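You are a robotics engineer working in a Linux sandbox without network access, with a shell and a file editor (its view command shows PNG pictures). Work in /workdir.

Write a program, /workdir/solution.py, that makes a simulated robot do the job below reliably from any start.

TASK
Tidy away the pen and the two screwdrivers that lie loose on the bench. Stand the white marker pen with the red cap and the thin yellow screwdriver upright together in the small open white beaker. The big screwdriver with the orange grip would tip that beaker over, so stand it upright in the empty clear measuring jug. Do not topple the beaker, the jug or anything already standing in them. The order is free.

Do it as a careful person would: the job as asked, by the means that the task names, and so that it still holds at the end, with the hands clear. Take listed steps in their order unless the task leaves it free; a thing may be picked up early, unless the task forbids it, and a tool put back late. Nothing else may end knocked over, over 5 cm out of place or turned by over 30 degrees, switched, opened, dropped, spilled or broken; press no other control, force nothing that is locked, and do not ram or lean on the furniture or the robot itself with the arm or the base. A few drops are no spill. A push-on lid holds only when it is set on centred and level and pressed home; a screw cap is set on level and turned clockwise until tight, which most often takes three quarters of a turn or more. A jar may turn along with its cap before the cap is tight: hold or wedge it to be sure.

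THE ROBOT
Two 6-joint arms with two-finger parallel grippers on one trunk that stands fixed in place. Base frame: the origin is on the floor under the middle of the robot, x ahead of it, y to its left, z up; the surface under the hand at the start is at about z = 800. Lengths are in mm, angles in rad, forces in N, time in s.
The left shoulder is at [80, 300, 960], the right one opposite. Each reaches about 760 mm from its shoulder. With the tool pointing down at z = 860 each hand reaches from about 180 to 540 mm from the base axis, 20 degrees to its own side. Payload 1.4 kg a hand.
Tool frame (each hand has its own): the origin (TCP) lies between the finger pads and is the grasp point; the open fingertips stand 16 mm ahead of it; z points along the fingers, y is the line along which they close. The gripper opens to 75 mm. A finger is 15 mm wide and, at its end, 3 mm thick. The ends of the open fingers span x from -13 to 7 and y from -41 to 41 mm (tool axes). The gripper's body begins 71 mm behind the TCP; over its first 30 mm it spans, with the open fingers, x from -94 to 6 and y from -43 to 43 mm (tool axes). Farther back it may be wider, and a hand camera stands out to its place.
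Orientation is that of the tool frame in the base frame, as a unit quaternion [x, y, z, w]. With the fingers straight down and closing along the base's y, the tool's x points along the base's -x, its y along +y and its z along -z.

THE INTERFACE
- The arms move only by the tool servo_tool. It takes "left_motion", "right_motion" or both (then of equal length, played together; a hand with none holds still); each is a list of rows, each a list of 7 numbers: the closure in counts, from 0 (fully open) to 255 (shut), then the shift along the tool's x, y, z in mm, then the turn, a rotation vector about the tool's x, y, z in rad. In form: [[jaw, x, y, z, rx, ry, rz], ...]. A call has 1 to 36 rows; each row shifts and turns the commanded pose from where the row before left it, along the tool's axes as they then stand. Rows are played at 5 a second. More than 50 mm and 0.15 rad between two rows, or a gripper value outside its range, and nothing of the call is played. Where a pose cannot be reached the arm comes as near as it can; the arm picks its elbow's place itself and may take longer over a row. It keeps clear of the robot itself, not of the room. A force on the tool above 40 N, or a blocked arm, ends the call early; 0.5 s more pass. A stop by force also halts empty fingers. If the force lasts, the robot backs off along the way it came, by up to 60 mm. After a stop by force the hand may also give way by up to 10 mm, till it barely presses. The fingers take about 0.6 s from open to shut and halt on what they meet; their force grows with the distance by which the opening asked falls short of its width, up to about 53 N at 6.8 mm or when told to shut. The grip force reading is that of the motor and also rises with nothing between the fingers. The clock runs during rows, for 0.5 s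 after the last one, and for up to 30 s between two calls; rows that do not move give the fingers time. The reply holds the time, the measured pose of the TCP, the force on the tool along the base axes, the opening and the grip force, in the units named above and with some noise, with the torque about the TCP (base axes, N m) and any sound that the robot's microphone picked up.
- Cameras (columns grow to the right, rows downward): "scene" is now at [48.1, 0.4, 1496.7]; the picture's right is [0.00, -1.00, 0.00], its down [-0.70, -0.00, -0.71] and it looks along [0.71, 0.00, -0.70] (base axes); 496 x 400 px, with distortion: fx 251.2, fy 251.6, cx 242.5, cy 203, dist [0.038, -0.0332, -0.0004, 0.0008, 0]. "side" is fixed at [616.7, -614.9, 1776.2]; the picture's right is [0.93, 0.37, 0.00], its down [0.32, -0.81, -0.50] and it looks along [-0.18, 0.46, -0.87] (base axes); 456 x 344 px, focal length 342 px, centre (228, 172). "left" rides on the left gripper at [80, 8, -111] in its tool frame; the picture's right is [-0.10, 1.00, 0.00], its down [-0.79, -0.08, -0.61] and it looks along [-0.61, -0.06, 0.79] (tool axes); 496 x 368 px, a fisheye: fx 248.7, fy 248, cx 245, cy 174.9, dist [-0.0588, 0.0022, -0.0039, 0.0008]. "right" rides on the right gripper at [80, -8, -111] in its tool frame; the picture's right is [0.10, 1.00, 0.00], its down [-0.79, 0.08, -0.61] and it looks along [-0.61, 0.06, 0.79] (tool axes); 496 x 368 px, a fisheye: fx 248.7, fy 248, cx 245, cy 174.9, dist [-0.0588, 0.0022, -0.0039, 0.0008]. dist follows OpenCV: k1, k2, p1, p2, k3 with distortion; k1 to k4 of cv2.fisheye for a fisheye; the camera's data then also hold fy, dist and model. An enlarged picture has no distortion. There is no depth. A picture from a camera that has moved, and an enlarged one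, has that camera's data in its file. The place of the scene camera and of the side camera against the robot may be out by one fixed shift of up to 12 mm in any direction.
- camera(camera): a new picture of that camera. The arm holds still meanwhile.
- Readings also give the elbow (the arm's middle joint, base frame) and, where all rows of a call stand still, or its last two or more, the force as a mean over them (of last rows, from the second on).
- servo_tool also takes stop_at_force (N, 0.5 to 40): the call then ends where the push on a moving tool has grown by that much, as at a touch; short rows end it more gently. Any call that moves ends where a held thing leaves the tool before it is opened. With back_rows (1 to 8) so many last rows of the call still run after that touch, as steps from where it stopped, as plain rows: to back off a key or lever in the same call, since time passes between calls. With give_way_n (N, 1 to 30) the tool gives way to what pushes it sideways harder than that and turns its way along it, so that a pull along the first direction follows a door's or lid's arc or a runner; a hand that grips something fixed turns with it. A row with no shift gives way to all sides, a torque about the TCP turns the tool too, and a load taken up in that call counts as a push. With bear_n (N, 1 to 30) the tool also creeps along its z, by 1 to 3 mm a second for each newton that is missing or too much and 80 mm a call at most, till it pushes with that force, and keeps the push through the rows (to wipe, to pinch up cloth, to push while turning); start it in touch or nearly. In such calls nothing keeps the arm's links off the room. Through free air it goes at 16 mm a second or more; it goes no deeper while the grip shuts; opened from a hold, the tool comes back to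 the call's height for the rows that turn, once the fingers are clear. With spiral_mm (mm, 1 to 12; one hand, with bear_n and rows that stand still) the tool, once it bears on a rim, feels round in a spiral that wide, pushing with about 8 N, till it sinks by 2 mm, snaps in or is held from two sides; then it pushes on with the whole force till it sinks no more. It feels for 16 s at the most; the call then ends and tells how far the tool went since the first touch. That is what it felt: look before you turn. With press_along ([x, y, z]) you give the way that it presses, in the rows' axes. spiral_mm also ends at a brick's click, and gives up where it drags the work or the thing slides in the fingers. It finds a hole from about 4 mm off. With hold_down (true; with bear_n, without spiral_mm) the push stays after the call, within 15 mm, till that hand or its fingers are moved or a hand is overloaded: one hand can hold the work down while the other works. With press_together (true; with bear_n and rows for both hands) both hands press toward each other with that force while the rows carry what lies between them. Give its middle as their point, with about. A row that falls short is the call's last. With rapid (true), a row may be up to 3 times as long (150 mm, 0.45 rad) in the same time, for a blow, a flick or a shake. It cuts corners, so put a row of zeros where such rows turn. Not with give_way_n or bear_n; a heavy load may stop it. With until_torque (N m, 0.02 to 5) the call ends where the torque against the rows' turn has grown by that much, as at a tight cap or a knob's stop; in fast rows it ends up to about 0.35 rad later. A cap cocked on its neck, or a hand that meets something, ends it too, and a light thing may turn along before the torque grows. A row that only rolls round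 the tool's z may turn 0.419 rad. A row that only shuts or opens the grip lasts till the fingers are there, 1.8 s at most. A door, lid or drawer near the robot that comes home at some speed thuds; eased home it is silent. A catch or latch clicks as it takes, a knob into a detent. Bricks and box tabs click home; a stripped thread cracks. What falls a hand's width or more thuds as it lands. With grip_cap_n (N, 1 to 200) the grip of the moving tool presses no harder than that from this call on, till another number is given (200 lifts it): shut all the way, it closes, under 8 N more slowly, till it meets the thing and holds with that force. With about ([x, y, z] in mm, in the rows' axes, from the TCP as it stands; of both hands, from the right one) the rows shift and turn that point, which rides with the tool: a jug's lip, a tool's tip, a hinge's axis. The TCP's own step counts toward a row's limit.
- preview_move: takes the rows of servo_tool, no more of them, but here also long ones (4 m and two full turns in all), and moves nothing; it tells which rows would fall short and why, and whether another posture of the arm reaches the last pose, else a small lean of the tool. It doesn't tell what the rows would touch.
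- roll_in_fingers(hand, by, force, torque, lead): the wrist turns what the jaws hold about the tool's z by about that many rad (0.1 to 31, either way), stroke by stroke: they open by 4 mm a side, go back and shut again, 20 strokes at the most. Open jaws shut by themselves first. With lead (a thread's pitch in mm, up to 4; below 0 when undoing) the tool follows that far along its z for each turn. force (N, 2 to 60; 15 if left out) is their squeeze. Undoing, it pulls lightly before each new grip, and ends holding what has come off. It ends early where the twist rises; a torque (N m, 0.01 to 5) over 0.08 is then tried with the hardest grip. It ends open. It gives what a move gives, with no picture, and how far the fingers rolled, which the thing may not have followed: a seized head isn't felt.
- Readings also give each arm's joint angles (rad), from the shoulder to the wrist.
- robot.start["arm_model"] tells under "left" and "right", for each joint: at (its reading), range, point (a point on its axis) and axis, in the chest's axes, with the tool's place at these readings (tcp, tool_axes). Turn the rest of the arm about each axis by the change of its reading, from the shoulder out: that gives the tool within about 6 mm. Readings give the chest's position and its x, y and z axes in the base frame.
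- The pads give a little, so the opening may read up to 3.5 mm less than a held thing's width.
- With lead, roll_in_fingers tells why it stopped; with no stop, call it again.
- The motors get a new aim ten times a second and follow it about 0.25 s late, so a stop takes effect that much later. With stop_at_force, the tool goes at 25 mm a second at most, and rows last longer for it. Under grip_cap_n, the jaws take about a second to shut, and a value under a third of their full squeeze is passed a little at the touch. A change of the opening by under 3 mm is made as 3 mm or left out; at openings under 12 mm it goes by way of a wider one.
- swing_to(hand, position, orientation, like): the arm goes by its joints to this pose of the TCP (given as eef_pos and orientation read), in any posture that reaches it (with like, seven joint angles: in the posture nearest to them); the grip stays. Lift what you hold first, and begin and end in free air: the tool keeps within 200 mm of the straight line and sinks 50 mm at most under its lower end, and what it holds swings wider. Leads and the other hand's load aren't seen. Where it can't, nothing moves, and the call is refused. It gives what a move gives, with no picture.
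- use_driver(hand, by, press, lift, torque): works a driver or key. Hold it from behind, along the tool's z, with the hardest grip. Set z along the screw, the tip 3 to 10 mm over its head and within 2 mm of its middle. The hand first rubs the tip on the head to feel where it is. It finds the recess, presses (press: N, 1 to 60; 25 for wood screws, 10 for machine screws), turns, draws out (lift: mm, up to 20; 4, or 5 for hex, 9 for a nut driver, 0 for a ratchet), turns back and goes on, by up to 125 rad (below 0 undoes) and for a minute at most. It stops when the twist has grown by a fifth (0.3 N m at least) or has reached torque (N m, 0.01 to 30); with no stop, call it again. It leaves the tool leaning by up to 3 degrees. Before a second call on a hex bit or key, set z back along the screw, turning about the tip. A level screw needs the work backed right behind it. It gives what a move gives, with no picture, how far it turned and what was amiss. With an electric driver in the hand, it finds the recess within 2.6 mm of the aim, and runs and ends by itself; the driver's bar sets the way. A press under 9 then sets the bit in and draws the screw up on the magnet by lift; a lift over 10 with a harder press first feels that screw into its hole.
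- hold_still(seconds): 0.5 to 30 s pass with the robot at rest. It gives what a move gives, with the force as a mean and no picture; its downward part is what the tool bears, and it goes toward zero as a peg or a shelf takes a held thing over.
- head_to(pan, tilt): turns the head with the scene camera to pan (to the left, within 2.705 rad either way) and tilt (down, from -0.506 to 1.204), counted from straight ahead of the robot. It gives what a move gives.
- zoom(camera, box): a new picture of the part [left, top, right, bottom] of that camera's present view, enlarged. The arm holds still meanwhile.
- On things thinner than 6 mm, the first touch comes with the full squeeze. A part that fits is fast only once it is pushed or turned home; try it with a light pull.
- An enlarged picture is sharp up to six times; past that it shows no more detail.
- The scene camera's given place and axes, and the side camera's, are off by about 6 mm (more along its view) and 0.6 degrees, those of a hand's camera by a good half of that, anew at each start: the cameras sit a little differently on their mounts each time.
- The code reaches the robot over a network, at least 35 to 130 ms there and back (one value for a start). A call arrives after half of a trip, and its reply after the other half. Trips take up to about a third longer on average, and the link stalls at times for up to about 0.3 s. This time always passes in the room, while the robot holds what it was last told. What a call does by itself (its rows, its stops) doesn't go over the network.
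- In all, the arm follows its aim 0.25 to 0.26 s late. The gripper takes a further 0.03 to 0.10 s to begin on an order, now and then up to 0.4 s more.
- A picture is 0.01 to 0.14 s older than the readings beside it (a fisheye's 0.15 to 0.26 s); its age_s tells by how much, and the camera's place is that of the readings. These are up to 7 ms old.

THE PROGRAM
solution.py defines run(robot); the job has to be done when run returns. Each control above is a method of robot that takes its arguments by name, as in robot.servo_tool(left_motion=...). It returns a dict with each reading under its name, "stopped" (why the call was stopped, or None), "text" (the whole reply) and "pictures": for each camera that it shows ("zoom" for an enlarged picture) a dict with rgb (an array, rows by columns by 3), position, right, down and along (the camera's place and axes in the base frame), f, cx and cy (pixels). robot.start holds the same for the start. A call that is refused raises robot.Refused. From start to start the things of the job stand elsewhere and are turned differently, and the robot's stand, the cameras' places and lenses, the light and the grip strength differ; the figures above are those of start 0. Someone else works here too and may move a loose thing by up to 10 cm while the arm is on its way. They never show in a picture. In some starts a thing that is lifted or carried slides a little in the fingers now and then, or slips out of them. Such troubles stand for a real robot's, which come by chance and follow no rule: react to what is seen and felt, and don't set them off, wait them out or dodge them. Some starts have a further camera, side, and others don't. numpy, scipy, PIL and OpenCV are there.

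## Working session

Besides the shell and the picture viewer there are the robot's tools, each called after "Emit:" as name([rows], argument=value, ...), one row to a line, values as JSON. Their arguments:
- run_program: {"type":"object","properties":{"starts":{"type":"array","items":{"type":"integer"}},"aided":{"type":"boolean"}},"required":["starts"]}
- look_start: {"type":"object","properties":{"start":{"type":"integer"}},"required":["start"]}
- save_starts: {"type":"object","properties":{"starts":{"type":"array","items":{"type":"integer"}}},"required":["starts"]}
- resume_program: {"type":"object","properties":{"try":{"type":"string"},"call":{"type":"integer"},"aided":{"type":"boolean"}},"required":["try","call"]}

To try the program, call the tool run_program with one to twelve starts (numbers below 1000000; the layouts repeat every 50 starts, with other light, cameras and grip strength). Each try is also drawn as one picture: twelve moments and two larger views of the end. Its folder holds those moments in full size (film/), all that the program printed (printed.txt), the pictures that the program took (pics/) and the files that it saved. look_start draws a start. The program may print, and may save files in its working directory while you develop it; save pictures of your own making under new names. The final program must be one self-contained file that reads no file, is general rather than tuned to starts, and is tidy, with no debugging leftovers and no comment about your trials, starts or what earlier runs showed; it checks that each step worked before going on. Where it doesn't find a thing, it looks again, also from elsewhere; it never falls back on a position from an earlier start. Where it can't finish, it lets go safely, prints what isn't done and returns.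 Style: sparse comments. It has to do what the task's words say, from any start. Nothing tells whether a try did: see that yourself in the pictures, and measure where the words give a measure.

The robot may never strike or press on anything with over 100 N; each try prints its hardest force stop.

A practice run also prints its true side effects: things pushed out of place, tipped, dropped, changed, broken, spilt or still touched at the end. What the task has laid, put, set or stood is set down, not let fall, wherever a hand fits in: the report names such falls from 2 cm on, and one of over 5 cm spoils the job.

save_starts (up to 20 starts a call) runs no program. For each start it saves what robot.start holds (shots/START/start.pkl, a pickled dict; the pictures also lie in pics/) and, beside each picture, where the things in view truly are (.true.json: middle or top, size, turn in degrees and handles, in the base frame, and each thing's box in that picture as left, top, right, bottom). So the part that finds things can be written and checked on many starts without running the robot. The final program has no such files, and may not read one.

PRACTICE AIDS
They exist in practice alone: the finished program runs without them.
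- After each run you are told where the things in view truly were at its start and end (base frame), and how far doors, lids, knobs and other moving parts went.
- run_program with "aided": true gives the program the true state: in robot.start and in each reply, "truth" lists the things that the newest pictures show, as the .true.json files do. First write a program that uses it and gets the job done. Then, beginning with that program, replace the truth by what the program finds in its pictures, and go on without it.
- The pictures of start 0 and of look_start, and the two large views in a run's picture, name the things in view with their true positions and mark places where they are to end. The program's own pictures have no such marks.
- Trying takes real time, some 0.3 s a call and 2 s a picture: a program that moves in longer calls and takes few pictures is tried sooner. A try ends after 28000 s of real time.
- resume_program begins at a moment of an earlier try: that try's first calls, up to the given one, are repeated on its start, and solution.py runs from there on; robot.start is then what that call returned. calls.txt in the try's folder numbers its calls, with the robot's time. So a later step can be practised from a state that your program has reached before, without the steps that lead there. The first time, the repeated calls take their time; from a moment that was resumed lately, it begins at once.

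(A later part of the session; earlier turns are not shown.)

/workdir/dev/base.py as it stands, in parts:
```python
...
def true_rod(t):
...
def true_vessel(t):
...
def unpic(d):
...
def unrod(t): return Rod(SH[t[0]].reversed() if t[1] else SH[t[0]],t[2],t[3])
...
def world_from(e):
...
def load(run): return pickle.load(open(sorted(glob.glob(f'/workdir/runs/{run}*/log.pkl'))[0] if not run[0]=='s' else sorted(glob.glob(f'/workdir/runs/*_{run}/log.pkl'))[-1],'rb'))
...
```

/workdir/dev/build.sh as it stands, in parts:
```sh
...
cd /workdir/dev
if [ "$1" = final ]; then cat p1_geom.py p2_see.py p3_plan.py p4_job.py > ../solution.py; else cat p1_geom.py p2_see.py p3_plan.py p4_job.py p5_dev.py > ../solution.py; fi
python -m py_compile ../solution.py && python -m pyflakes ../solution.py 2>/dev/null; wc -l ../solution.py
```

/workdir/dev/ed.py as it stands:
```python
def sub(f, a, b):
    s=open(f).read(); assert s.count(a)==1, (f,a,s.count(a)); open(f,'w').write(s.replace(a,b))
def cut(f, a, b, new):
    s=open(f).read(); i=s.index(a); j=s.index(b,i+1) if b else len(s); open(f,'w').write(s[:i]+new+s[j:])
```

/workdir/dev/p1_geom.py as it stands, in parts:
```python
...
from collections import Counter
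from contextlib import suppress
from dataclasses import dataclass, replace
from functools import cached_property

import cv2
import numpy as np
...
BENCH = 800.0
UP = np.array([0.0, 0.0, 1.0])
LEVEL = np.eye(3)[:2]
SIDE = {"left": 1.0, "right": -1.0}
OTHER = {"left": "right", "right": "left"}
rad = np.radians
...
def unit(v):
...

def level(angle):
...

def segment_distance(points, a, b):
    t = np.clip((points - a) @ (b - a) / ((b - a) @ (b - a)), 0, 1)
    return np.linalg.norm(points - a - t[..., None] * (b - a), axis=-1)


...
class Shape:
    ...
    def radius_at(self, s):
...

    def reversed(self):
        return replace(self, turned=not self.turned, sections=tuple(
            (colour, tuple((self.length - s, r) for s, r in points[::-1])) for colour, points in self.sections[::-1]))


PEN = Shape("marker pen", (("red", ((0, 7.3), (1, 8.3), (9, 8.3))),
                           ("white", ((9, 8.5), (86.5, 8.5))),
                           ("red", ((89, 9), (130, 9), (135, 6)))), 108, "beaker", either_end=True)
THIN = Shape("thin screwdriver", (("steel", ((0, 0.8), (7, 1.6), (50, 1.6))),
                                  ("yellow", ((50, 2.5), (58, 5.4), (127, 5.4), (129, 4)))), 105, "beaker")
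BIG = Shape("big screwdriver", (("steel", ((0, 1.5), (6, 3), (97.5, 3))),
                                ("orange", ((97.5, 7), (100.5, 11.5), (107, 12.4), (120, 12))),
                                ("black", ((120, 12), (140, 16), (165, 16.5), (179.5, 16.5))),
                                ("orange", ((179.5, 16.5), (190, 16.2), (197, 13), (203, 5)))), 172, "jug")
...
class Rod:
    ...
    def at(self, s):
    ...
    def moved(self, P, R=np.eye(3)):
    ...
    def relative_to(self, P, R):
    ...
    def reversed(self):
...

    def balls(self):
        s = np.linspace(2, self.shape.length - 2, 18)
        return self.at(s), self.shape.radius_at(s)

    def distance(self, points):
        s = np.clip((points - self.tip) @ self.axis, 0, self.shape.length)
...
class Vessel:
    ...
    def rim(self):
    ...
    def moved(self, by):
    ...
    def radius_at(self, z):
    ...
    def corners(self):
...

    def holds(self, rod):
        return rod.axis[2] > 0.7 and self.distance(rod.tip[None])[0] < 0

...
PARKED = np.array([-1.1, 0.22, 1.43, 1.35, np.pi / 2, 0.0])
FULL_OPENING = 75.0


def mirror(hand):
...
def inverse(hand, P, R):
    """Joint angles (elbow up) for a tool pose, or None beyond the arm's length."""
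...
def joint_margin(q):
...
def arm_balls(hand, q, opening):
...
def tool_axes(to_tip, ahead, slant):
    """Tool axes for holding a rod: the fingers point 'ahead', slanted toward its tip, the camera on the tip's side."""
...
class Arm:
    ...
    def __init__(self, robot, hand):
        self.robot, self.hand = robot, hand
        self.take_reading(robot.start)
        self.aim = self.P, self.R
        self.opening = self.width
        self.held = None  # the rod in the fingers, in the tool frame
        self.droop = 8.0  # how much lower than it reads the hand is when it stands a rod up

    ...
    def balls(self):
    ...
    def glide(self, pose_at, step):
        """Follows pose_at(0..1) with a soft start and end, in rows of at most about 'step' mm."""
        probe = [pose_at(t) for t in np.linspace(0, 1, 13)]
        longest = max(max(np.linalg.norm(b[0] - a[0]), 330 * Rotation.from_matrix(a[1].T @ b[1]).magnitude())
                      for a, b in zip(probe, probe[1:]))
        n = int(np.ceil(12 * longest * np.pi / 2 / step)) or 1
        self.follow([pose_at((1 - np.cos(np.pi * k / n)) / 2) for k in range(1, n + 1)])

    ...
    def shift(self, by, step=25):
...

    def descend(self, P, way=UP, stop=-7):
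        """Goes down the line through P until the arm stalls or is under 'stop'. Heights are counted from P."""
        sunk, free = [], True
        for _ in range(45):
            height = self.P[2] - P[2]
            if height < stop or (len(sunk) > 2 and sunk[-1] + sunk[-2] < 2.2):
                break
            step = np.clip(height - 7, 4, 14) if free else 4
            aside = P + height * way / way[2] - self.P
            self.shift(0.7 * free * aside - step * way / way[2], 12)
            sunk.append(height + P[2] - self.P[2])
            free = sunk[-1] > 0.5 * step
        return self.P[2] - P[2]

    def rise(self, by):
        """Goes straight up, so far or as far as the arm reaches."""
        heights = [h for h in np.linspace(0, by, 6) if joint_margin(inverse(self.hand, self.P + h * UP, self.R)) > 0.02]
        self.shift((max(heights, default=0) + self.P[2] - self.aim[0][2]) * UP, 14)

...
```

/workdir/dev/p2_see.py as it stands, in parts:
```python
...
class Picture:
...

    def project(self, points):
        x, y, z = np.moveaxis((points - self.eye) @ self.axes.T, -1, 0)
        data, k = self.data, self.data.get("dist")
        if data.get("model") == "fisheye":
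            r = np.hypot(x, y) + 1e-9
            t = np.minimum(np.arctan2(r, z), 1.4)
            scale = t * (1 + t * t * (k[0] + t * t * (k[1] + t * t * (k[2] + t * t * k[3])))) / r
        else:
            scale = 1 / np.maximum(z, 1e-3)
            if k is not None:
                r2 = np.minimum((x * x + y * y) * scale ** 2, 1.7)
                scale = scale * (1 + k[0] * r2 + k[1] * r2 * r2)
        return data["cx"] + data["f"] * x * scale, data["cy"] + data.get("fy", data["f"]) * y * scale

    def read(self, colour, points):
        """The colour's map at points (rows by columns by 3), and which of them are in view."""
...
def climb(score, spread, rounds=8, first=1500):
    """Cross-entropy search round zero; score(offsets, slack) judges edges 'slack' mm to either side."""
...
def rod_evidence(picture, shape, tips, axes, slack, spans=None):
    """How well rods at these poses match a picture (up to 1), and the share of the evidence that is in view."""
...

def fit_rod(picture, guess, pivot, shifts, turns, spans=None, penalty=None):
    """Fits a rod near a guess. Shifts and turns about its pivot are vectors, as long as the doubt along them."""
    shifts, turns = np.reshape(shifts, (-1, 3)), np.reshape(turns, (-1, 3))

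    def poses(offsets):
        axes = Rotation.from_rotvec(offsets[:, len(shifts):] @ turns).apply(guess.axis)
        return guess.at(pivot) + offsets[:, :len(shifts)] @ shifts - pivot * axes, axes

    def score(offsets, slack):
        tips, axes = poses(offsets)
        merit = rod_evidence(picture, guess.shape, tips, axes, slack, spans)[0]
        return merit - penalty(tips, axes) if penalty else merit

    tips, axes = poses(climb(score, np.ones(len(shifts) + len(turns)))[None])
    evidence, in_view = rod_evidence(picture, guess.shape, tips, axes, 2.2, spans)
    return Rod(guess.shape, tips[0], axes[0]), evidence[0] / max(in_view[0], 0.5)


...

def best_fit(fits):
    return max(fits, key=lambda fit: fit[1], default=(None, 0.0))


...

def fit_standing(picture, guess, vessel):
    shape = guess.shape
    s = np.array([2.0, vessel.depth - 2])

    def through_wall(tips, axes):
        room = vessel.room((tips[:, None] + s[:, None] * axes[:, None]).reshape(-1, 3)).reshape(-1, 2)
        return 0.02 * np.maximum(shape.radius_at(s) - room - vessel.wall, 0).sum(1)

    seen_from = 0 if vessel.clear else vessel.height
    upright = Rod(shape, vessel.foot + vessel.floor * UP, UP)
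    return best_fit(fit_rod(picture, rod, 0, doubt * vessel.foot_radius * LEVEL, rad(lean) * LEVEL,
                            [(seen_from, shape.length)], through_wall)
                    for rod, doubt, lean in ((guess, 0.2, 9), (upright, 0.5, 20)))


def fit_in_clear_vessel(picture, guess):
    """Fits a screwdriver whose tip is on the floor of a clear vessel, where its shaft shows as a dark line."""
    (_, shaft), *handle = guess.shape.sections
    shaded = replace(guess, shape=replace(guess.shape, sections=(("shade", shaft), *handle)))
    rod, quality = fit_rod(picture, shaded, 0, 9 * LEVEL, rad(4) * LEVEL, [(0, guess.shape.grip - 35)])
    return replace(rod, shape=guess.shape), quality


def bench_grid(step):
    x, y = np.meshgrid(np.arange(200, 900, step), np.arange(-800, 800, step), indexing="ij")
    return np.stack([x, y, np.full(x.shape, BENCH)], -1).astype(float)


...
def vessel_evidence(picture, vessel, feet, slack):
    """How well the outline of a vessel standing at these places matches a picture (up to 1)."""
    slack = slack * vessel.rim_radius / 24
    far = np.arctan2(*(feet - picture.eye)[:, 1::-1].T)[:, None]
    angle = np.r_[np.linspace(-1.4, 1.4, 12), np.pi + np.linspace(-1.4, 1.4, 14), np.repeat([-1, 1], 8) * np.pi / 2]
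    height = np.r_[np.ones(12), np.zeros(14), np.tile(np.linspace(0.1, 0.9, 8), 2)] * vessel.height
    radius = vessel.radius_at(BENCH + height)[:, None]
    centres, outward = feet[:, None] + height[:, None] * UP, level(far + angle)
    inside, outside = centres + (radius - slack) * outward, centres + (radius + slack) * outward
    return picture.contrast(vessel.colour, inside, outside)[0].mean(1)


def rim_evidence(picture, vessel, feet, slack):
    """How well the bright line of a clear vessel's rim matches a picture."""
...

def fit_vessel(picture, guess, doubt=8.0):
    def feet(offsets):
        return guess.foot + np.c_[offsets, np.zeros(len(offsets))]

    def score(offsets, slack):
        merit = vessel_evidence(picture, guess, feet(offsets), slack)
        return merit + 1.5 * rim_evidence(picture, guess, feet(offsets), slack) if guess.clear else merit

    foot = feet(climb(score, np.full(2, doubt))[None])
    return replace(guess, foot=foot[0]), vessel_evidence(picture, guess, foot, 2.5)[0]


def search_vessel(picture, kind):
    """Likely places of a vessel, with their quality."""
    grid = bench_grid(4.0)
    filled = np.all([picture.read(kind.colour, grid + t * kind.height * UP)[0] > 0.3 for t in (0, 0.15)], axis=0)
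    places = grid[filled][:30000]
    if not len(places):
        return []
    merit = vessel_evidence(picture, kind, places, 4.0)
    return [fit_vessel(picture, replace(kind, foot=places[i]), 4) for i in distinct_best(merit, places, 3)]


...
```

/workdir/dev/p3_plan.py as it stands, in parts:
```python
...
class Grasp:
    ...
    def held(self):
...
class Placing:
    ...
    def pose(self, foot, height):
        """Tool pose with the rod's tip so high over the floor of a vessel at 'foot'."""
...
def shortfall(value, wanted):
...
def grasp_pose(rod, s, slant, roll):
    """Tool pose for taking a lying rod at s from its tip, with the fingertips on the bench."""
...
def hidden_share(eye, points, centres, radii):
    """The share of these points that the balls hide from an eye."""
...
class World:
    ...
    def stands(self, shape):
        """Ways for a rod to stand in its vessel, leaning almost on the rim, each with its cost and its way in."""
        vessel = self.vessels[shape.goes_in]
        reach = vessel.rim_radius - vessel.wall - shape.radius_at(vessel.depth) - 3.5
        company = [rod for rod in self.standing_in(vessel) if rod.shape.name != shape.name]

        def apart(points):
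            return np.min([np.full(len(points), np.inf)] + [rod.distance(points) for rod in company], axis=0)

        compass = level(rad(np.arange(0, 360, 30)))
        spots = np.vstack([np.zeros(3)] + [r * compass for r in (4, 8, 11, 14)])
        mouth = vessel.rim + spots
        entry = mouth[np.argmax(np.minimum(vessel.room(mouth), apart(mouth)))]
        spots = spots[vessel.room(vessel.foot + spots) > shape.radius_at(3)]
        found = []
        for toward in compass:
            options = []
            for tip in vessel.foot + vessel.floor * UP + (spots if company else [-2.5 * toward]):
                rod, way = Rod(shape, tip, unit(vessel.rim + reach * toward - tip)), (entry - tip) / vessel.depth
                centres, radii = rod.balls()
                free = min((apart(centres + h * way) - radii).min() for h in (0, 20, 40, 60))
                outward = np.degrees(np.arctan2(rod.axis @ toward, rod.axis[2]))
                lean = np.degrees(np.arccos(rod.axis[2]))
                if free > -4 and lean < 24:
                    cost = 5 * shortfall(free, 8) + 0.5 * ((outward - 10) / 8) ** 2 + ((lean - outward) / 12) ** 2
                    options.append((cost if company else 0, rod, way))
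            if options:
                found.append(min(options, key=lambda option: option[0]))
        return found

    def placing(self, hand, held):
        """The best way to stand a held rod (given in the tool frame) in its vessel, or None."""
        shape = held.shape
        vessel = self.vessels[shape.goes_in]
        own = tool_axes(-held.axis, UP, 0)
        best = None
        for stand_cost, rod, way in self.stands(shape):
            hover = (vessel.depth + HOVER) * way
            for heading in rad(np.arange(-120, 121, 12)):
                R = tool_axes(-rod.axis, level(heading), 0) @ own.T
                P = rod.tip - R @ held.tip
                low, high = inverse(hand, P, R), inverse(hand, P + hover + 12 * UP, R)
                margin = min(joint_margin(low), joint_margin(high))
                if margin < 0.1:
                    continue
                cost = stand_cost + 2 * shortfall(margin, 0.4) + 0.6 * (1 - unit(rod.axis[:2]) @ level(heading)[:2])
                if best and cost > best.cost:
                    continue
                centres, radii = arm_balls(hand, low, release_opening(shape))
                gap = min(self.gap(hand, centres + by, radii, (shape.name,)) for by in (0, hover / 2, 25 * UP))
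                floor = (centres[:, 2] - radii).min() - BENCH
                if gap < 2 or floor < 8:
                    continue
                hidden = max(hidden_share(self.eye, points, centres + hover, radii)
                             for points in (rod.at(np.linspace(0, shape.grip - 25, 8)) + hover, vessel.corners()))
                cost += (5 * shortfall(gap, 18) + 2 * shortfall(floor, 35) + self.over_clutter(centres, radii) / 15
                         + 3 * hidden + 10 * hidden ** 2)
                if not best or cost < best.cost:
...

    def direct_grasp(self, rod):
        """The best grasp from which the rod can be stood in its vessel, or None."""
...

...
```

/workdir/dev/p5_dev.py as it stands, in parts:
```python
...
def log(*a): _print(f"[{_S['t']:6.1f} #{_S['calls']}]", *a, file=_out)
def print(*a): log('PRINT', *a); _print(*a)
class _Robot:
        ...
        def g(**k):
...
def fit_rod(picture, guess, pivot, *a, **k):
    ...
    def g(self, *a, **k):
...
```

View /workdir/dev/m1.png

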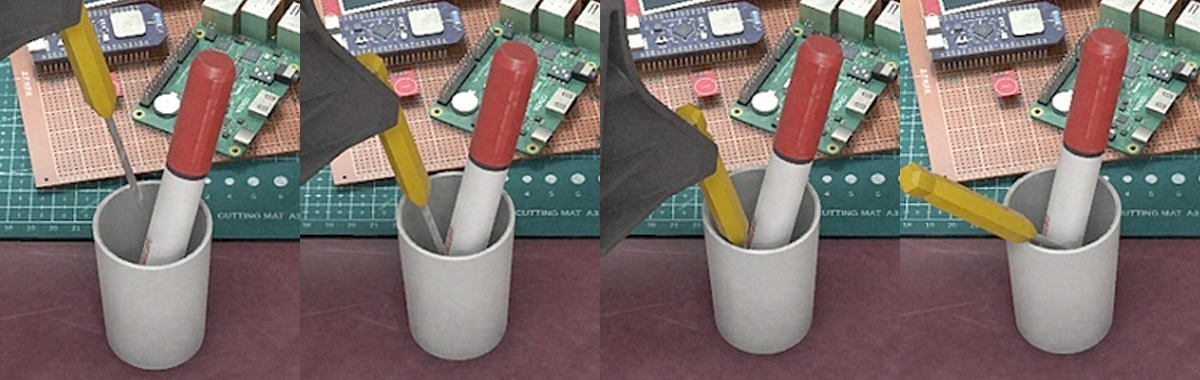

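```bash
cd /workdir/dev; cat > t16.py <<'EOF'
exec(open('/workdir/dev/base.py').read())
import sys
def st(T,n):
    r=true_rod(T[n]); 
    if r.axis[2]<0: r=r.reversed()
    f=true_vessel(T['concentrate beaker']).foot
    return f"tip {np.round(r.tip-f).astype(int).tolist()} rim {np.round((r.at((868-r.tip[2])/max(r.axis[2],.1))-f)[:2]).astype(int).tolist()} {np.degrees(np.arccos(r.axis[2])):.0f}d"
for d in sorted(glob.glob('/workdir/runs/'+sys.argv[1]+'_*')):
    L=pickle.load(open(d+'/log.pkl','rb'))
    for i in range(1,len(L)):
        if L[i]['tag']=='find_vessel' and L[i-1]['tag'] in('check_vessel','sight','locate'):
            A,B=L[i-1]['truth'],L[i]['truth']
            if A['cross screwdriver']['centre'][2]>850 and A['cross screwdriver']['centre']!=B['cross screwdriver']['centre']: continue
            if B['precision driver']['centre'][2]<820:
                if B['marker pen']['centre'][2]>820: print(d[-11:],'PEN ',st(A,'marker pen'),'->',st(B,'marker pen'))
            else: print(d[-11:],'THIN',st(A,'precision driver'),'->',st(B,'precision driver'),'| pen',st(B,'marker pen'))
EOF
python t16.py '01[267]'
```

```text
/012_start0 PEN  tip [-7, -1, 5] rim [-1, -7] 7d -> tip [-5, 1, 5] rim [9, -8] 14d
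/012_start0 THIN tip [-9, -6, 4] rim [-10, -7] 1d -> tip [-13, 34, 5] rim [-9, 7] 23d | pen tip [-1, 5, 4] rim [10, -4] 12d
/012_start2 PEN  tip [16, -8, 5] rim [9, -3] 7d -> tip [21, -15, 5] rim [12, -7] 10d
/012_start2 THIN tip [5, 18, 2] rim [1, 14] 5d -> tip [2, 30, 1] rim [-3, 12] 16d | pen tip [21, -14, 5] rim [12, -6] 10d
012_start21 PEN  tip [-3, -19, 5] rim [-3, -9] 9d -> tip [3, -26, 5] rim [0, -13] 12d
012_start21 THIN tip [-1, 10, 4] rim [-2, 10] 1d -> tip [14, 9, -1] rim [10, 7] 4d | pen tip [6, -24, 5] rim [5, -14] 9d
/012_start3 PEN  tip [8, 0, 5] rim [10, 0] 2d -> tip [6, -1, 5] rim [11, -4] 5d
/012_start3 THIN tip [-5, 10, 4] rim [-7, 8] 2d -> tip [0, 35, 2] rim [-4, 11] 20d | pen tip [1, -4, 3] rim [-8, -10] 9d
/012_start5 PEN  tip [-10, 15, 4] rim [-7, 11] 4d -> tip [-11, 16, 4] rim [-8, 12] 4d
/012_start5 THIN tip [-8, -6, 2] rim [4, -11] 11d -> tip [-12, -2, 3] rim [8, -12] 19d | pen tip [-9, 19, 3] rim [-5, 13] 6d
/016_start1 PEN  tip [-9, 1, 5] rim [-13, -6] 7d -> tip [-5, 2, 6] rim [5, -10] 14d
/016_start1 THIN tip [-5, 12, 4] rim [-2, 12] 3d -> tip [-12, 2, 0] rim [-13, 2] 1d | pen tip [-9, 4, 5] rim [3, -12] 17d
/016_start4 PEN  tip [4, -19, 5] rim [1, -11] 8d -> tip [9, -23, 5] rim [4, -12] 10d
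/016_start4 THIN tip [2, 9, 4] rim [3, 9] 1d -> tip [-4, 8, 1] rim [14, -2] 17d | pen tip [-1, -25, 6] rim [-1, -13] 11d
/016_start5 PEN  tip [5, -8, 5] rim [5, -9] 1d -> tip [6, -9, 5] rim [6, -10] 1d
/016_start5 THIN tip [7, 9, 4] rim [11, 5] 5d -> tip [-4, 12, 3] rim [12, -7] 21d | pen tip [2, 2, 6] rim [-6, -8] 12d
/016_start6 PEN  tip [0, -1, 5] rim [3, -10] 9d -> tip [1, -1, 6] rim [2, -12] 10d
/016_start6 THIN tip [1, 10, 3] rim [2, 10] 1d -> tip [-9, 6, 2] rim [14, 3] 19d | pen tip [-2, -4, 4] rim [-7, -12] 8d
/016_start7 PEN  tip [-4, -1, 5] rim [-3, -9] 7d -> tip [-4, 0, 6] rim [-2, -11] 10d
/016_start7 THIN tip [6, 7, 4] rim [8, 6] 2d -> tip [-1, 5, 1] rim [12, -7] 15d | pen tip [-4, -2, 5] rim [-8, -9] 8d
/016_start8 PEN  tip [-4, -2, 5] rim [-2, -11] 9d -> tip [-4, -1, 6] rim [-2, -12] 10d
/016_start8 THIN tip [-9, 21, 4] rim [1, 14] 11d -> tip [-25, 20, 2] rim [-6, 8] 19d | pen tip [-4, -1, 6] rim [-2, -12] 10d
017_start10 PEN  tip [-1, 1, 5] rim [0, -7] 7d -> tip [-1, 1, 6] rim [0, -12] 12d
017_start10 THIN tip [-11, 10, 2] rim [-9, 9] 2d -> tip [-15, 10, -1] rim [-9, 8] 6d | pen tip [-3, 0, 6] rim [-2, -12] 11d
017_start11 PEN  tip [-7, -2, 5] rim [-6, -2] 1d -> tip [-8, -2, 4] rim [-8, -2] 0d
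017_start12 PEN  tip [12, -8, 5] rim [8, -6] 4d -> tip [17, -12, 4] rim [11, -8] 6d
017_start12 THIN tip [-1, 11, 4] rim [3, 9] 4d -> tip [14, -1, -1] rim [13, 0] 1d | pen tip [9, -23, 5] rim [4, -12] 10d
017_start14 PEN  tip [-8, 1, 5] rim [-3, -4] 6d -> tip [-9, 4, 6] rim [6, -10] 18d
017_start14 THIN tip [-17, 24, 14] rim [-14, 13] 12d -> tip [-36, 56, 28] rim [-21, 26] 40d | pen tip [-4, 6, 5] rim [10, -5] 15d
017_start15 PEN  tip [-10, -2, 6] rim [-4, -7] 7d -> tip [-10, 4, 7] rim [7, -10] 20d
017_start15 THIN tip [-6, 14, 4] rim [-3, 12] 3d -> tip [2, 9, 1] rim [14, 4] 11d | pen tip [-11, 2, 6] rim [5, -12] 19d
017_start16 THIN tip [14, -1, 12] rim [17, -10] 10d -> tip [-8, 14, 5] rim [7, -12] 26d | pen tip [-138, 299, -30] rim [-192, 176] 54d
017_start16 THIN tip [-4, 15, 5] rim [9, -11] 25d -> tip [-4, 15, 5] rim [9, -11] 25d | pen tip [-10, 19, 5] rim [-10, 11] 8d
/017_start7 PEN  tip [-5, 0, 5] rim [-5, -7] 6d -> tip [-3, -4, 5] rim [0, -11] 6d
/017_start7 THIN tip [4, 8, 4] rim [6, 7] 2d -> tip [-2, 8, 2] rim [9, -10] 18d | pen tip [-7, 0, 5] rim [-13, -3] 6d
/017_start9 THIN tip [-15, 4, 4] rim [-12, -9] 12d -> tip [-3, 15, 5] rim [0, -14] 25d | pen tip [0, 217, 9] rim [-379, 669] 90d
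```

```bash
cd /workdir/dev; mkdir -p bak1; cp p[1-5]*.py bak1/; cat > t17.py <<'EOF'
exec(open('/workdir/dev/base.py').read())
import re
# hand-camera fits of lying rods with free height / pitch, against the height at which the fingers met the bench
rows=[]
for d in sorted(glob.glob('/workdir/runs/01[67]_*')):
    L=pickle.load(open(d+'/log.pkl','rb')); txt=open(d+'/out.txt').read().split('\n')
    for k,line in enumerate(txt):
        m=re.search(r'\]     pick .* q ([\d.]+) .*#(\d+)$',line)
        if not m or float(m[1])<0.4: continue
        i=int(m[2]); h=float(re.search(r'height (\S+)',txt[k-1])[1]); e=L[i-1]; pk=L[i]
        if e['tag']!='come_over' or e['q']<0.4: continue
        pic=unpic(e['pic']); g=unrod(e['fit']); s=g.shape.grip if not g.shape.turned or g.shape.either_end else 60
        out=f"{d[-7:]} {g.shape.name[:4]} h {h:5.1f} q {e['q']:.2f} pickd {(unrod(pk['fit']).at(s)-g.at(s))@g.axis:5.1f} |"
        res=[]
        for pitch in (0,2.5):
            r,q=fit_rod(pic,g,0.6*g.shape.length,np.diag([8,8,9.]),[rad(2)*UP,rad(pitch)*np.cross(g.axis,UP)])
            dd=r.at(s)-g.at(s); out+=f" q {q:.2f} dz {dd[2]:5.1f} along {dd@g.axis:5.1f} pitch {np.degrees(r.axis[2]):4.1f} |"; res+=[dd[2],dd@g.axis]
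        rows.append([h,(unrod(pk['fit']).at(s)-g.at(s))@g.axis,*res])
        if len(rows)%2==0 or abs(h)>5: print(out)
R=np.array(rows); print('rms h',R[:,0].std(),'res',(R[:,0]-R[:,2]).mean(),(R[:,0]-R[:,2]).std(),(R[:,0]-R[:,4]).mean(),(R[:,0]-R[:,4]).std())
print('along',R[:,1].std(),(R[:,1]-R[:,3]).mean(),(R[:,1]-R[:,3]).std(),(R[:,1]-R[:,5]).mean(),(R[:,1]-R[:,5]).std())
for run,i in(('017_start10',70),('017_start11',None)):
    L=load(run)
    if i is None: i=[k for k,e in enumerate(L) if e['tag']=='come_over'][-1]
    e=L[i]; pic=unpic(e['pic']); g=unrod(e['guess'])
    for pitch in (0,2.5):
        r,q=fit_rod(pic,g,0.6*g.shape.length,np.diag([13,13,9.]),[rad(6)*UP,rad(pitch)*np.cross(g.axis,UP)]); print(run,i,e['q'],q,r.at(60)-g.at(60),np.degrees(r.axis[2]))
EOF
python t17.py
```

```text
_start1 thin h  -2.2 q 0.93 pickd   1.0 | q 0.98 dz  -6.2 along   0.7 pitch  0.0 | q 0.99 dz  -5.9 along   0.8 pitch -3.6 |
_start1 big  h   5.1 q 0.72 pickd   2.2 | q 0.71 dz   3.5 along   0.3 pitch  0.0 | q 0.74 dz   2.0 along   0.1 pitch -3.0 |
_start4 mark h   3.5 q 0.96 pickd  -2.2 | q 0.97 dz  -3.7 along   1.7 pitch  0.0 | q 0.98 dz  -3.8 along   1.3 pitch  1.9 |
_start4 thin h  -2.4 q 0.89 pickd   0.3 | q 0.98 dz -10.8 along  -1.1 pitch  0.0 | q 0.99 dz -10.7 along  -0.7 pitch -4.1 |
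_start4 big  h  -1.1 q 0.76 pickd   0.1 | q 0.74 dz   0.4 along   0.2 pitch  0.0 | q 0.76 dz  -1.4 along   0.1 pitch -2.2 |
_start5 mark h  -0.8 q 0.80 pickd  -4.3 | q 0.90 dz  -6.1 along   0.3 pitch  0.0 | q 0.91 dz  -5.3 along   0.2 pitch  2.3 |
_start5 thin h  10.3 q 0.98 pickd   0.8 | q 0.98 dz   0.3 along  -0.2 pitch  0.0 | q 0.98 dz   0.5 along  -0.1 pitch -2.3 |
_start5 big  h  -0.9 q 0.75 pickd  -0.3 | q 0.76 dz  -1.9 along  -0.4 pitch  0.0 | q 0.77 dz  -3.8 along  -0.2 pitch -1.4 |
_start6 thin h   0.8 q 0.98 pickd  -2.7 | q 0.98 dz   0.9 along  -0.8 pitch  0.0 | q 0.98 dz   2.2 along  -1.8 pitch -1.0 |
_start6 big  h  -0.9 q 0.76 pickd  -0.6 | q 0.76 dz  -0.9 along   0.1 pitch  0.0 | q 0.76 dz  -0.8 along   0.1 pitch  0.2 |
_start7 thin h  -0.2 q 0.98 pickd   0.4 | q 0.98 dz  -1.9 along   1.1 pitch  0.0 | q 0.98 dz  -1.2 along   1.0 pitch -1.4 |
_start7 big  h  -0.6 q 0.78 pickd  -0.2 | q 0.84 dz  -5.2 along   3.4 pitch  0.0 | q 0.83 dz  -4.0 along   2.5 pitch  0.2 |
_start7 big  h   0.2 q 0.76 pickd  -0.2 | q 0.76 dz  -0.8 along  -0.2 pitch  0.0 | q 0.77 dz  -0.7 along  -0.1 pitch -2.2 |
_start8 thin h  -0.3 q 0.88 pickd   3.9 | q 0.91 dz  -5.0 along   2.7 pitch  0.0 | q 0.95 dz  -4.0 along   3.1 pitch -4.4 |
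_start8 big  h   1.5 q 0.82 pickd  -3.1 | q 0.83 dz  -2.7 along   2.1 pitch  0.0 | q 0.82 dz  -2.6 along   1.4 pitch  1.3 |
start10 mark h  -1.2 q 0.96 pickd  -4.1 | q 0.97 dz  -0.6 along   0.4 pitch  0.0 | q 0.97 dz   0.0 along   0.3 pitch  1.7 |
start11 mark h   4.5 q 0.83 pickd   1.7 | q 0.86 dz   3.7 along   0.3 pitch  0.0 | q 0.87 dz   1.8 along   0.4 pitch -2.5 |
start11 thin h  -6.3 q 0.88 pickd  -4.2 | q 0.99 dz -10.2 along  -2.0 pitch  0.0 | q 0.99 dz -10.6 along  -1.9 pitch -1.1 |
start12 mark h   7.9 q 0.75 pickd  -2.6 | q 0.92 dz  14.1 along  -6.0 pitch  0.0 | q 0.92 dz  13.4 along  -5.7 pitch -1.1 |
start12 thin h  -2.6 q 0.96 pickd   1.0 | q 0.96 dz   1.4 along  -0.2 pitch  0.0 | q 0.96 dz   0.0 along   0.1 pitch -2.3 |
start14 mark h   0.9 q 0.96 pickd   1.5 | q 0.96 dz   0.1 along   0.0 pitch  0.0 | q 0.96 dz  -0.4 along   0.0 pitch -0.6 |
start14 thin h   0.3 q 0.96 pickd  -0.3 | q 0.96 dz   1.3 along  -0.1 pitch  0.0 | q 0.97 dz   0.3 along   0.1 pitch -3.1 |
start15 mark h  -9.7 q 0.75 pickd  -6.3 | q 0.91 dz  -9.1 along  -3.3 pitch  0.0 | q 0.90 dz  -8.1 along  -3.3 pitch  0.2 |
start15 thin h   6.6 q 0.94 pickd   3.7 | q 0.96 dz   7.7 along  -0.3 pitch  0.0 | q 0.97 dz   5.9 along   0.3 pitch -4.6 |
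start15 big  h   3.7 q 0.65 pickd  -1.3 | q 0.67 dz   2.4 along  -1.1 pitch  0.0 | q 0.66 dz   2.7 along  -1.3 pitch -0.6 |
start16 mark h  -0.5 q 0.82 pickd  -5.7 | q 0.90 dz  -5.3 along  -0.7 pitch  0.0 | q 0.89 dz  -5.0 along  -0.8 pitch -0.0 |
start16 big  h   3.3 q 0.75 pickd  -0.8 | q 0.75 dz   0.4 along  -0.1 pitch  0.0 | q 0.75 dz   0.6 along  -0.1 pitch -0.3 |
start16 mark h   0.0 q 0.80 pickd  -4.6 | q 0.87 dz  -4.9 along  -0.2 pitch  0.0 | q 0.88 dz  -4.2 along  -0.3 pitch  0.4 |
start16 thin h  -3.7 q 0.84 pickd  -2.5 | q 0.95 dz -12.3 along  -2.6 pitch  0.0 | q 0.95 dz -13.2 along  -2.5 pitch -2.2 |
_start7 mark h   2.2 q 0.88 pickd   2.5 | q 0.91 dz   3.9 along   1.0 pitch  0.0 | q 0.91 dz   3.1 along   1.0 pitch -0.7 |
_start7 thin h  -1.7 q 0.95 pickd  -2.0 | q 0.98 dz  -4.6 along   1.3 pitch  0.0 | q 0.98 dz  -4.2 along   1.1 pitch -2.0 |
_start7 big  h   0.0 q 0.69 pickd  -0.8 | q 0.68 dz   0.2 along   0.0 pitch  0.0 | q 0.70 dz  -0.0 along   0.1 pitch -2.5 |
_start9 mark h  -8.5 q 0.58 pickd -11.2 | q 0.84 dz -17.9 along  -7.6 pitch  0.0 | q 0.84 dz -16.9 along  -7.6 pitch  0.8 |
_start9 mark h  -8.8 q 0.58 pickd -11.3 | q 0.88 dz -19.4 along  -8.6 pitch  0.0 | q 0.88 dz -17.8 along  -8.6 pitch  1.1 |
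_start9 big  h   4.0 q 0.74 pickd   2.3 | q 0.74 dz   2.1 along  -0.2 pitch  0.0 | q 0.76 dz   1.5 along   0.1 pitch -3.8 |
_start9 mark h  -7.8 q 0.60 pickd -11.6 | q 0.88 dz -18.7 along  -8.1 pitch  0.0 | q 0.88 dz -17.0 along  -8.2 pitch  0.9 |
_start9 mark h  -8.7 q 0.60 pickd  -9.9 | q 0.87 dz -18.7 along  -8.2 pitch  0.0 | q 0.87 dz -17.5 along  -8.2 pitch  0.8 |
_start9 mark h  -8.7 q 0.59 pickd -12.5 | q 0.87 dz -18.4 along  -8.0 pitch  0.0 | q 0.87 dz -17.5 along  -8.1 pitch  0.8 |
rms h 3.7004632914580533 res 3.250065006630301 4.138255559577798 3.100284881659171 3.8488223217909208
along 3.834567357620159 -1.1557684996637279 2.750058596742103 -1.0556567829050276 2.7849667743967292
017_start10 70 0.5196104988675037 0.747231404502321 [  1.   11.7 -14. ] 0.0
017_start10 70 0.5196104988675037 0.7649881655079563 [  1.1  11.8 -13.9] -1.9652418527688245
017_start11 194 0.6568449256787977 0.7060695864343307 [36.8  6.8  5.7] 0.0
017_start11 194 0.6568449256787977 0.6997398399823337 [35.9  6.6  6.3] 0.9819795276658141
```

```bash
cd /workdir/dev; python - <<'EOF'
from ed import *
# ---- geometry
f='p1_geom.py'
sub(f,"from contextlib import suppress\n","from contextlib import suppress\nfrom copy import copy\n")
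sub(f,'''def segment_distance(''','''def angle_between(R0, R1):
    return Rotation.from_matrix(R0.T @ R1).magnitude()


def segment_distance(''')
sub(f,'''330 * Rotation.from_matrix(a[1].T @ b[1]).magnitude())
                      for a, b''','''330 * angle_between(a[1], b[1]))
                      for a, b''')
sub(f,'''    def reversed(self):
        return replace(self, turned''','''    def seen_through_haze(self):
        """Behind a clear wall, steel shows only as a dark line."""
        return replace(self, sections=tuple(("shade" if c == "steel" else c, points) for c, points in self.sections))

    def reversed(self):
        return replace(self, turned''')
sub(f,'''    def holds(self, rod):''','''    def balls(self):
        heights = np.arange(0.2, 1, 0.3) * self.height
        return self.foot + heights[:, None] * UP, self.radius_at(BENCH + heights)

    def holds(self, rod):''')
sub(f,"FULL_OPENING = 75.0\n","FULL_OPENING = 75.0\nHAND_CAMERA = np.array([80.0, 0.0, -111.0])\n")
sub(f,"self.droop = 8.0  # how much lower than it reads the hand is when it stands a rod up","self.droop = 0.0  # how much lower the hand was last seen to be than it reads")
cut(f,"    def descend(self","    def rise(self",'''    def descend(self, P, way=UP, stop=-18):
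        """Goes down the line through P until the arm stalls or is down to 'stop'. Heights are counted from P."""
        sunk, free = [], True
        for _ in range(45):
            height = self.P[2] - P[2]
            if height < stop + 1.5 or (len(sunk) > 2 and sunk[-1] + sunk[-2] < 2.2):
                break
            step = min(np.clip(height - 7, 4, 14) if free else 4, max(height - stop, 3))
            aside = P + height * way / way[2] - self.P
            self.shift(0.7 * free * aside - step * way / way[2], 12)
            sunk.append(height + P[2] - self.P[2])
            free = sunk[-1] > 0.5 * step
        return self.P[2] - P[2]

''')
# ---- pictures
f='p2_see.py'
sub(f,'''    def project(self, points):
        x, y, z = np.moveaxis((points - self.eye) @ self.axes.T, -1, 0)''','''    def posed(self, eye, axes):
        """The same picture with its camera at another pose, or at one pose for each row of points."""
        other = copy(self)
        other.eye, other.axes, other.maps = eye, axes, self.maps
        return other

    def project(self, points):
        x, y, z = np.moveaxis((points - self.eye) @ self.axes.swapaxes(-1, -2), -1, 0)''')
cut(f,"def fit_rod(","def best_fit(",'''def fit_rod(pictures, guess, pivot, shifts, turns, spans=None, penalty=None):
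    """Fits a rod near a guess. Shifts and turns about its pivot are vectors, as long as the doubt along them."""
    shifts, turns = np.reshape(shifts, (-1, 3)), np.reshape(turns, (-1, 3))

    def poses(offsets):
        axes = Rotation.from_rotvec(offsets[:, len(shifts):] @ turns).apply(guess.axis)
        return guess.at(pivot) + offsets[:, :len(shifts)] @ shifts - pivot * axes, axes

    def score(offsets, slack):
        tips, axes = poses(offsets)
        merit = sum(rod_evidence(picture, guess.shape, tips, axes, slack, spans)[0] for picture in pictures)
        return merit - penalty(tips, axes) if penalty else merit

    tips, axes = poses(climb(score, np.ones(len(shifts) + len(turns)))[None])
    evidence, in_view = np.mean([rod_evidence(p, guess.shape, tips, axes, 2.2, spans) for p in pictures], axis=0)
    return Rod(guess.shape, tips[0], axes[0]), evidence[0] / max(in_view[0], 0.5)


def fit_lying(picture, guess, doubt):
    """A hand's camera is near enough to tell the rod's height as well."""
    shifts = np.diag([doubt, doubt, 9.0]) if picture.data.get("model") == "fisheye" else doubt * LEVEL
    return fit_rod([picture], guess, 0.6 * guess.shape.length, shifts, rad(doubt / 2) * UP)


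''')
sub(f,"def fit_standing(picture, guess, vessel):","def fit_standing(pictures, guess, vessel):")
sub(f,"return best_fit(fit_rod(picture, rod, 0,","return best_fit(fit_rod(pictures, rod, 0,")
cut(f,"def fit_in_clear_vessel(","def bench_grid(",'''def fit_held(pictures, guess, pinch, vessel, doubt):
    """Fits a rod that is held over or in a vessel, leaving out what the fingers and the vessel hide."""
    shape, sunk = guess.shape, vessel.rim[2] - guess.tip[2]
    if vessel.clear and sunk > 0:
        guess, sunk = replace(guess, shape=shape.seen_through_haze()), 0
    shifts = doubt * (np.eye(3) if len(pictures) > 1 else LEVEL)
    rod, quality = fit_rod(pictures, guess, pinch, shifts, rad(doubt / 3) * LEVEL,
                           [(sunk, pinch - 14), (pinch + 10, shape.length)])
    return replace(rod, shape=shape), quality


''')
sub(f,"far = np.arctan2(*(feet - picture.eye)[:, 1::-1].T)[:, None]","rays = feet[:, None] - picture.eye\n    far = np.arctan2(rays[..., 1], rays[..., 0])")
cut(f,"def fit_vessel(","def search_vessel(",'''def vessel_merit(picture, vessel, feet, slack):
    merit = vessel_evidence(picture, vessel, feet, slack)
    return merit + 1.5 * rim_evidence(picture, vessel, feet, slack) if vessel.clear else merit


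def fit_vessel(picture, guess, doubt=8.0):
    def feet(offsets):
        return guess.foot + offsets @ LEVEL

    offset = climb(lambda offsets, slack: vessel_merit(picture, guess, feet(offsets), slack), np.full(2, doubt))
    return replace(guess, foot=feet(offset)), vessel_evidence(picture, guess, feet(offset[None]), 2.5)[0]


def aim_camera(picture, vessel):
    """Refits the pose of a hand's camera, so that the picture shows a vessel where it is known to be."""
    def posed(offsets):
        eye = picture.eye + offsets[..., 3:] * unit(vessel.rim - picture.eye)
        axes = picture.axes @ Rotation.from_rotvec(offsets[..., :3]).as_matrix()
        return picture.posed(eye[:, None] if offsets.ndim > 1 else eye, axes)

    def score(offsets, slack):
        return vessel_merit(posed(offsets), vessel, np.tile(vessel.foot, (len(offsets), 1)), slack)

    aimed = posed(climb(score, np.r_[np.full(3, rad(3)), 8], first=4000))
    return aimed, vessel_evidence(aimed, vessel, vessel.foot[None], 2.5)[0]


''')
# ---- planning
f='p3_plan.py'
sub(f,"[-2.5 * toward]","[(3 if shape.either_end else -2) * toward]")
sub(f,'''    def placing(self, hand, held):
        """The best way to stand a held rod (given in the tool frame) in its vessel, or None."""''','''    def placing(self, hand, held, like=None):
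        """The best way to stand a held rod (given in the tool frame) in its vessel, or None.

        Tool axes near to 'like' are preferred.
        """''')
sub(f,'''                cost = stand_cost + 2 * shortfall(margin, 0.4) + 0.6 * (1 - unit(rod.axis[:2]) @ level(heading)[:2])
''','''                cost = stand_cost + 2 * shortfall(margin, 0.4) + 1.2 * (1 - unit(rod.axis[:2]) @ level(heading)[:2])
                cost += 0 if like is None else 1.5 * angle_between(like, R)
''')
sub(f,"if gap < 2 or floor < 8:","if gap < 4 or floor < 8:")
sub(f,"+ 3 * hidden + 10 * hidden ** 2)","+ 2 * hidden + 6 * hidden ** 2)")
sub(f,'''    def direct_grasp(self, rod):''','''    def lookouts(self, hand, vessel, rod):
        """Tool poses, best first, from which a hand's camera sees a vessel and a rod from another side than the head."""
        points = np.vstack([vessel.corners(), rod.at(np.linspace(0, rod.shape.grip - 25, 12))])
        others = [self.arms[OTHER[hand]]] + [thing for thing in self.vessels.values() if thing is not vessel]
        in_the_way = [np.concatenate(part) for part in zip(*(thing.balls() for thing in others))]
        found = []
        for heading, slope, distance in product(-SIDE[hand] * rad(np.arange(20, 111, 10)), rad([15, 25, 35, 45]),
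                                                np.array([250, 320]) + vessel.height):
            ray = np.cos(slope) * level(heading) - np.sin(slope) * UP
            eye = vessel.rim - distance * ray
            R = tool_axes(-UP, level(heading), np.arcsin(unit(eye - vessel.foot)[2]) + rad(16))
            P = eye - R @ HAND_CAMERA
            q = inverse(hand, P, R)
            if joint_margin(q) < 0.1:
                continue
            centres, radii = arm_balls(hand, q, FULL_OPENING)
            gap = min(self.gap(hand, centres, radii), (centres[:, 2] - radii).min() - BENCH - 50)
            if gap > 35:
                cost = 3 * hidden_share(eye, points, *in_the_way) + 2 * shortfall(gap, 90) + distance / 1000
                found.append((cost + 2 * (ray @ unit(vessel.rim - self.eye)) ** 2, P, R))
        return [pose for _, *pose in sorted(found, key=lambda f: f[0])]

    def direct_grasp(self, rod):''')
sub('p1_geom.py',"from functools import cached_property\n","from functools import cached_property\nfrom itertools import product\n")
EOF
cat > t18.py <<'EOF'
exec(open('/workdir/dev/base.py').read())
for d in sorted(glob.glob('/workdir/runs/01[267]_*')):
    L=pickle.load(open(d+'/log.pkl','rb')); w=world_from([e for e in L if e['tag']=='map'][0]); out=d[-8:]
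    for sh,hand in((PEN,'left'),(THIN,'left'),(BIG,'right')):
        rod=w.rods[sh.name]; held=rod.relative_to(*grasp_pose(rod,sh.grip,rad(19),0)); v=w.vessels[sh.goes_in]
        for a in w.arms.values(): a.q=PARKED
        p=w.placing(hand,held)
        if p is None: out+=' | none'; continue
        w.rods.pop(sh.name)
        P,R=p.pose(v.foot,v.depth+20); w.arms[hand].q=inverse(hand,P,R); lk=w.lookouts(OTHER[hand],v,held.moved(P,R))
        hd=np.degrees(np.arctan2(R[1,2],R[0,2])); ld=np.degrees(np.arctan2(p.rod.axis[1],p.rod.axis[0]))
        out+=f' | {p.cost:.1f} hd {hd:.0f} lean {ld:.0f}'
        if lk and sh is not THIN:
            eye=lk[0][0]+lk[0][1]@HAND_CAMERA; ray=unit(v.rim-eye)
            out+=f' n{len(lk)} {np.degrees(np.arctan2(ray[1],ray[0])):.0f}/{np.degrees(-np.arcsin(ray[2])):.0f}/{np.linalg.norm(v.rim-eye):.0f} a{np.degrees(np.arccos(ray@unit(v.rim-w.eye))):.0f}'
        elif not lk: out+=' NOLOOK'
        t=unit(p.rod.axis*(1,1,0)); w.rods[sh.name]=Rod(sh,v.foot+p.rod.tip,unit(p.rod.axis+0.04*t))
    print(out)
EOF
time python t18.py
```

```text
2_start0 | 0.7 hd -50 lean 0 n6 20/15/388 a30 | 2.5 hd -29 lean 73 | 0.2 hd 6 lean -30 n25 -80/15/395 a64
2_start2 | 1.0 hd -85 lean -60 n26 30/15/388 a43 | 2.3 hd -76 lean 27 | 0.4 hd 15 lean 0 n28 -90/15/395 a68
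_start21 | 0.9 hd -84 lean -90 n20 30/15/388 a41 | 2.5 hd -88 lean -3 | 0.1 hd 29 lean 0 n26 -80/15/395 a63
2_start3 | 0.5 hd -61 lean -30 n14 20/15/388 a32 | 2.1 hd -64 lean 43 | 0.2 hd 6 lean -30 n24 -80/15/395 a67
2_start5 | 1.7 hd -109 lean -90 n33 70/15/388 a73 | 2.3 hd -100 lean -3 | 0.4 hd -8 lean -30 n28 -90/15/395 a62
6_start1 | 0.9 hd -60 lean -60 n17 60/35/388 a45 | 1.9 hd -76 lean 27 | 0.1 hd 15 lean 0 n19 -80/15/395 a52
6_start4 | 1.0 hd -85 lean -60 n25 40/15/388 a48 | 2.3 hd -76 lean 27 | 0.4 hd 15 lean 0 n29 -90/15/395 a68
6_start5 | 1.7 hd -109 lean -90 n33 70/15/388 a73 | 2.3 hd -100 lean -3 | 0.4 hd -8 lean -30 n28 -90/15/395 a62
6_start6 | 0.9 hd -96 lean -90 n29 30/15/388 a46 | 2.4 hd -100 lean -3 | 0.2 hd -0 lean 0 n30 -90/15/395 a69
6_start7 | 1.1 hd -98 lean -60 n43 80/15/388 a76 | 2.3 hd -76 lean 27 | 0.2 hd 6 lean -30 n25 -80/15/395 a61
6_start8 | 0.9 hd -84 lean -90 n22 40/15/388 a45 | 2.5 hd -88 lean -3 | 0.1 hd 15 lean 0 n26 -80/15/395 a63
_start10 | 0.9 hd -96 lean -90 n26 30/15/388 a45 | 2.4 hd -100 lean -3 | 0.1 hd -8 lean -30 n27 -90/15/465 a63
_start11 | 0.9 hd -49 lean -30 n13 20/15/388 a33 | 2.1 hd -64 lean 43 | 0.1 hd 15 lean 0 n21 -80/15/395 a56
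_start12 | 0.8 hd -86 lean -30 n19 30/15/388 a40 | 2.1 hd -64 lean 43 | 0.1 hd 15 lean 0 n26 -80/15/395 a62
_start14 | 0.9 hd -60 lean -60 n13 20/15/388 a37 | 1.9 hd -76 lean 27 | 0.1 hd 29 lean 0 n28 -90/15/395 a68
_start15 | 0.9 hd -84 lean -90 n17 20/15/388 a40 | 2.3 hd -76 lean 27 | 0.1 hd 15 lean 0 n26 -90/15/395 a65
_start16 | 0.9 hd -60 lean -60 n16 20/15/388 a34 | 2.0 hd -64 lean 27 | 0.1 hd 29 lean 0 n26 -80/15/395 a64
7_start7 | 1.1 hd -98 lean -60 n44 80/15/388 a76 | 2.3 hd -76 lean 27 | 0.2 hd 6 lean -30 n25 -80/15/395 a61
7_start9 | 0.9 hd -60 lean -60 n13 80/15/388 a68 | 2.3 hd -76 lean 27 | 0.4 hd 15 lean 0 n27 -80/15/395 a71
real	0m30.606s
user	0m30.244s
sys	0m0.326s
```

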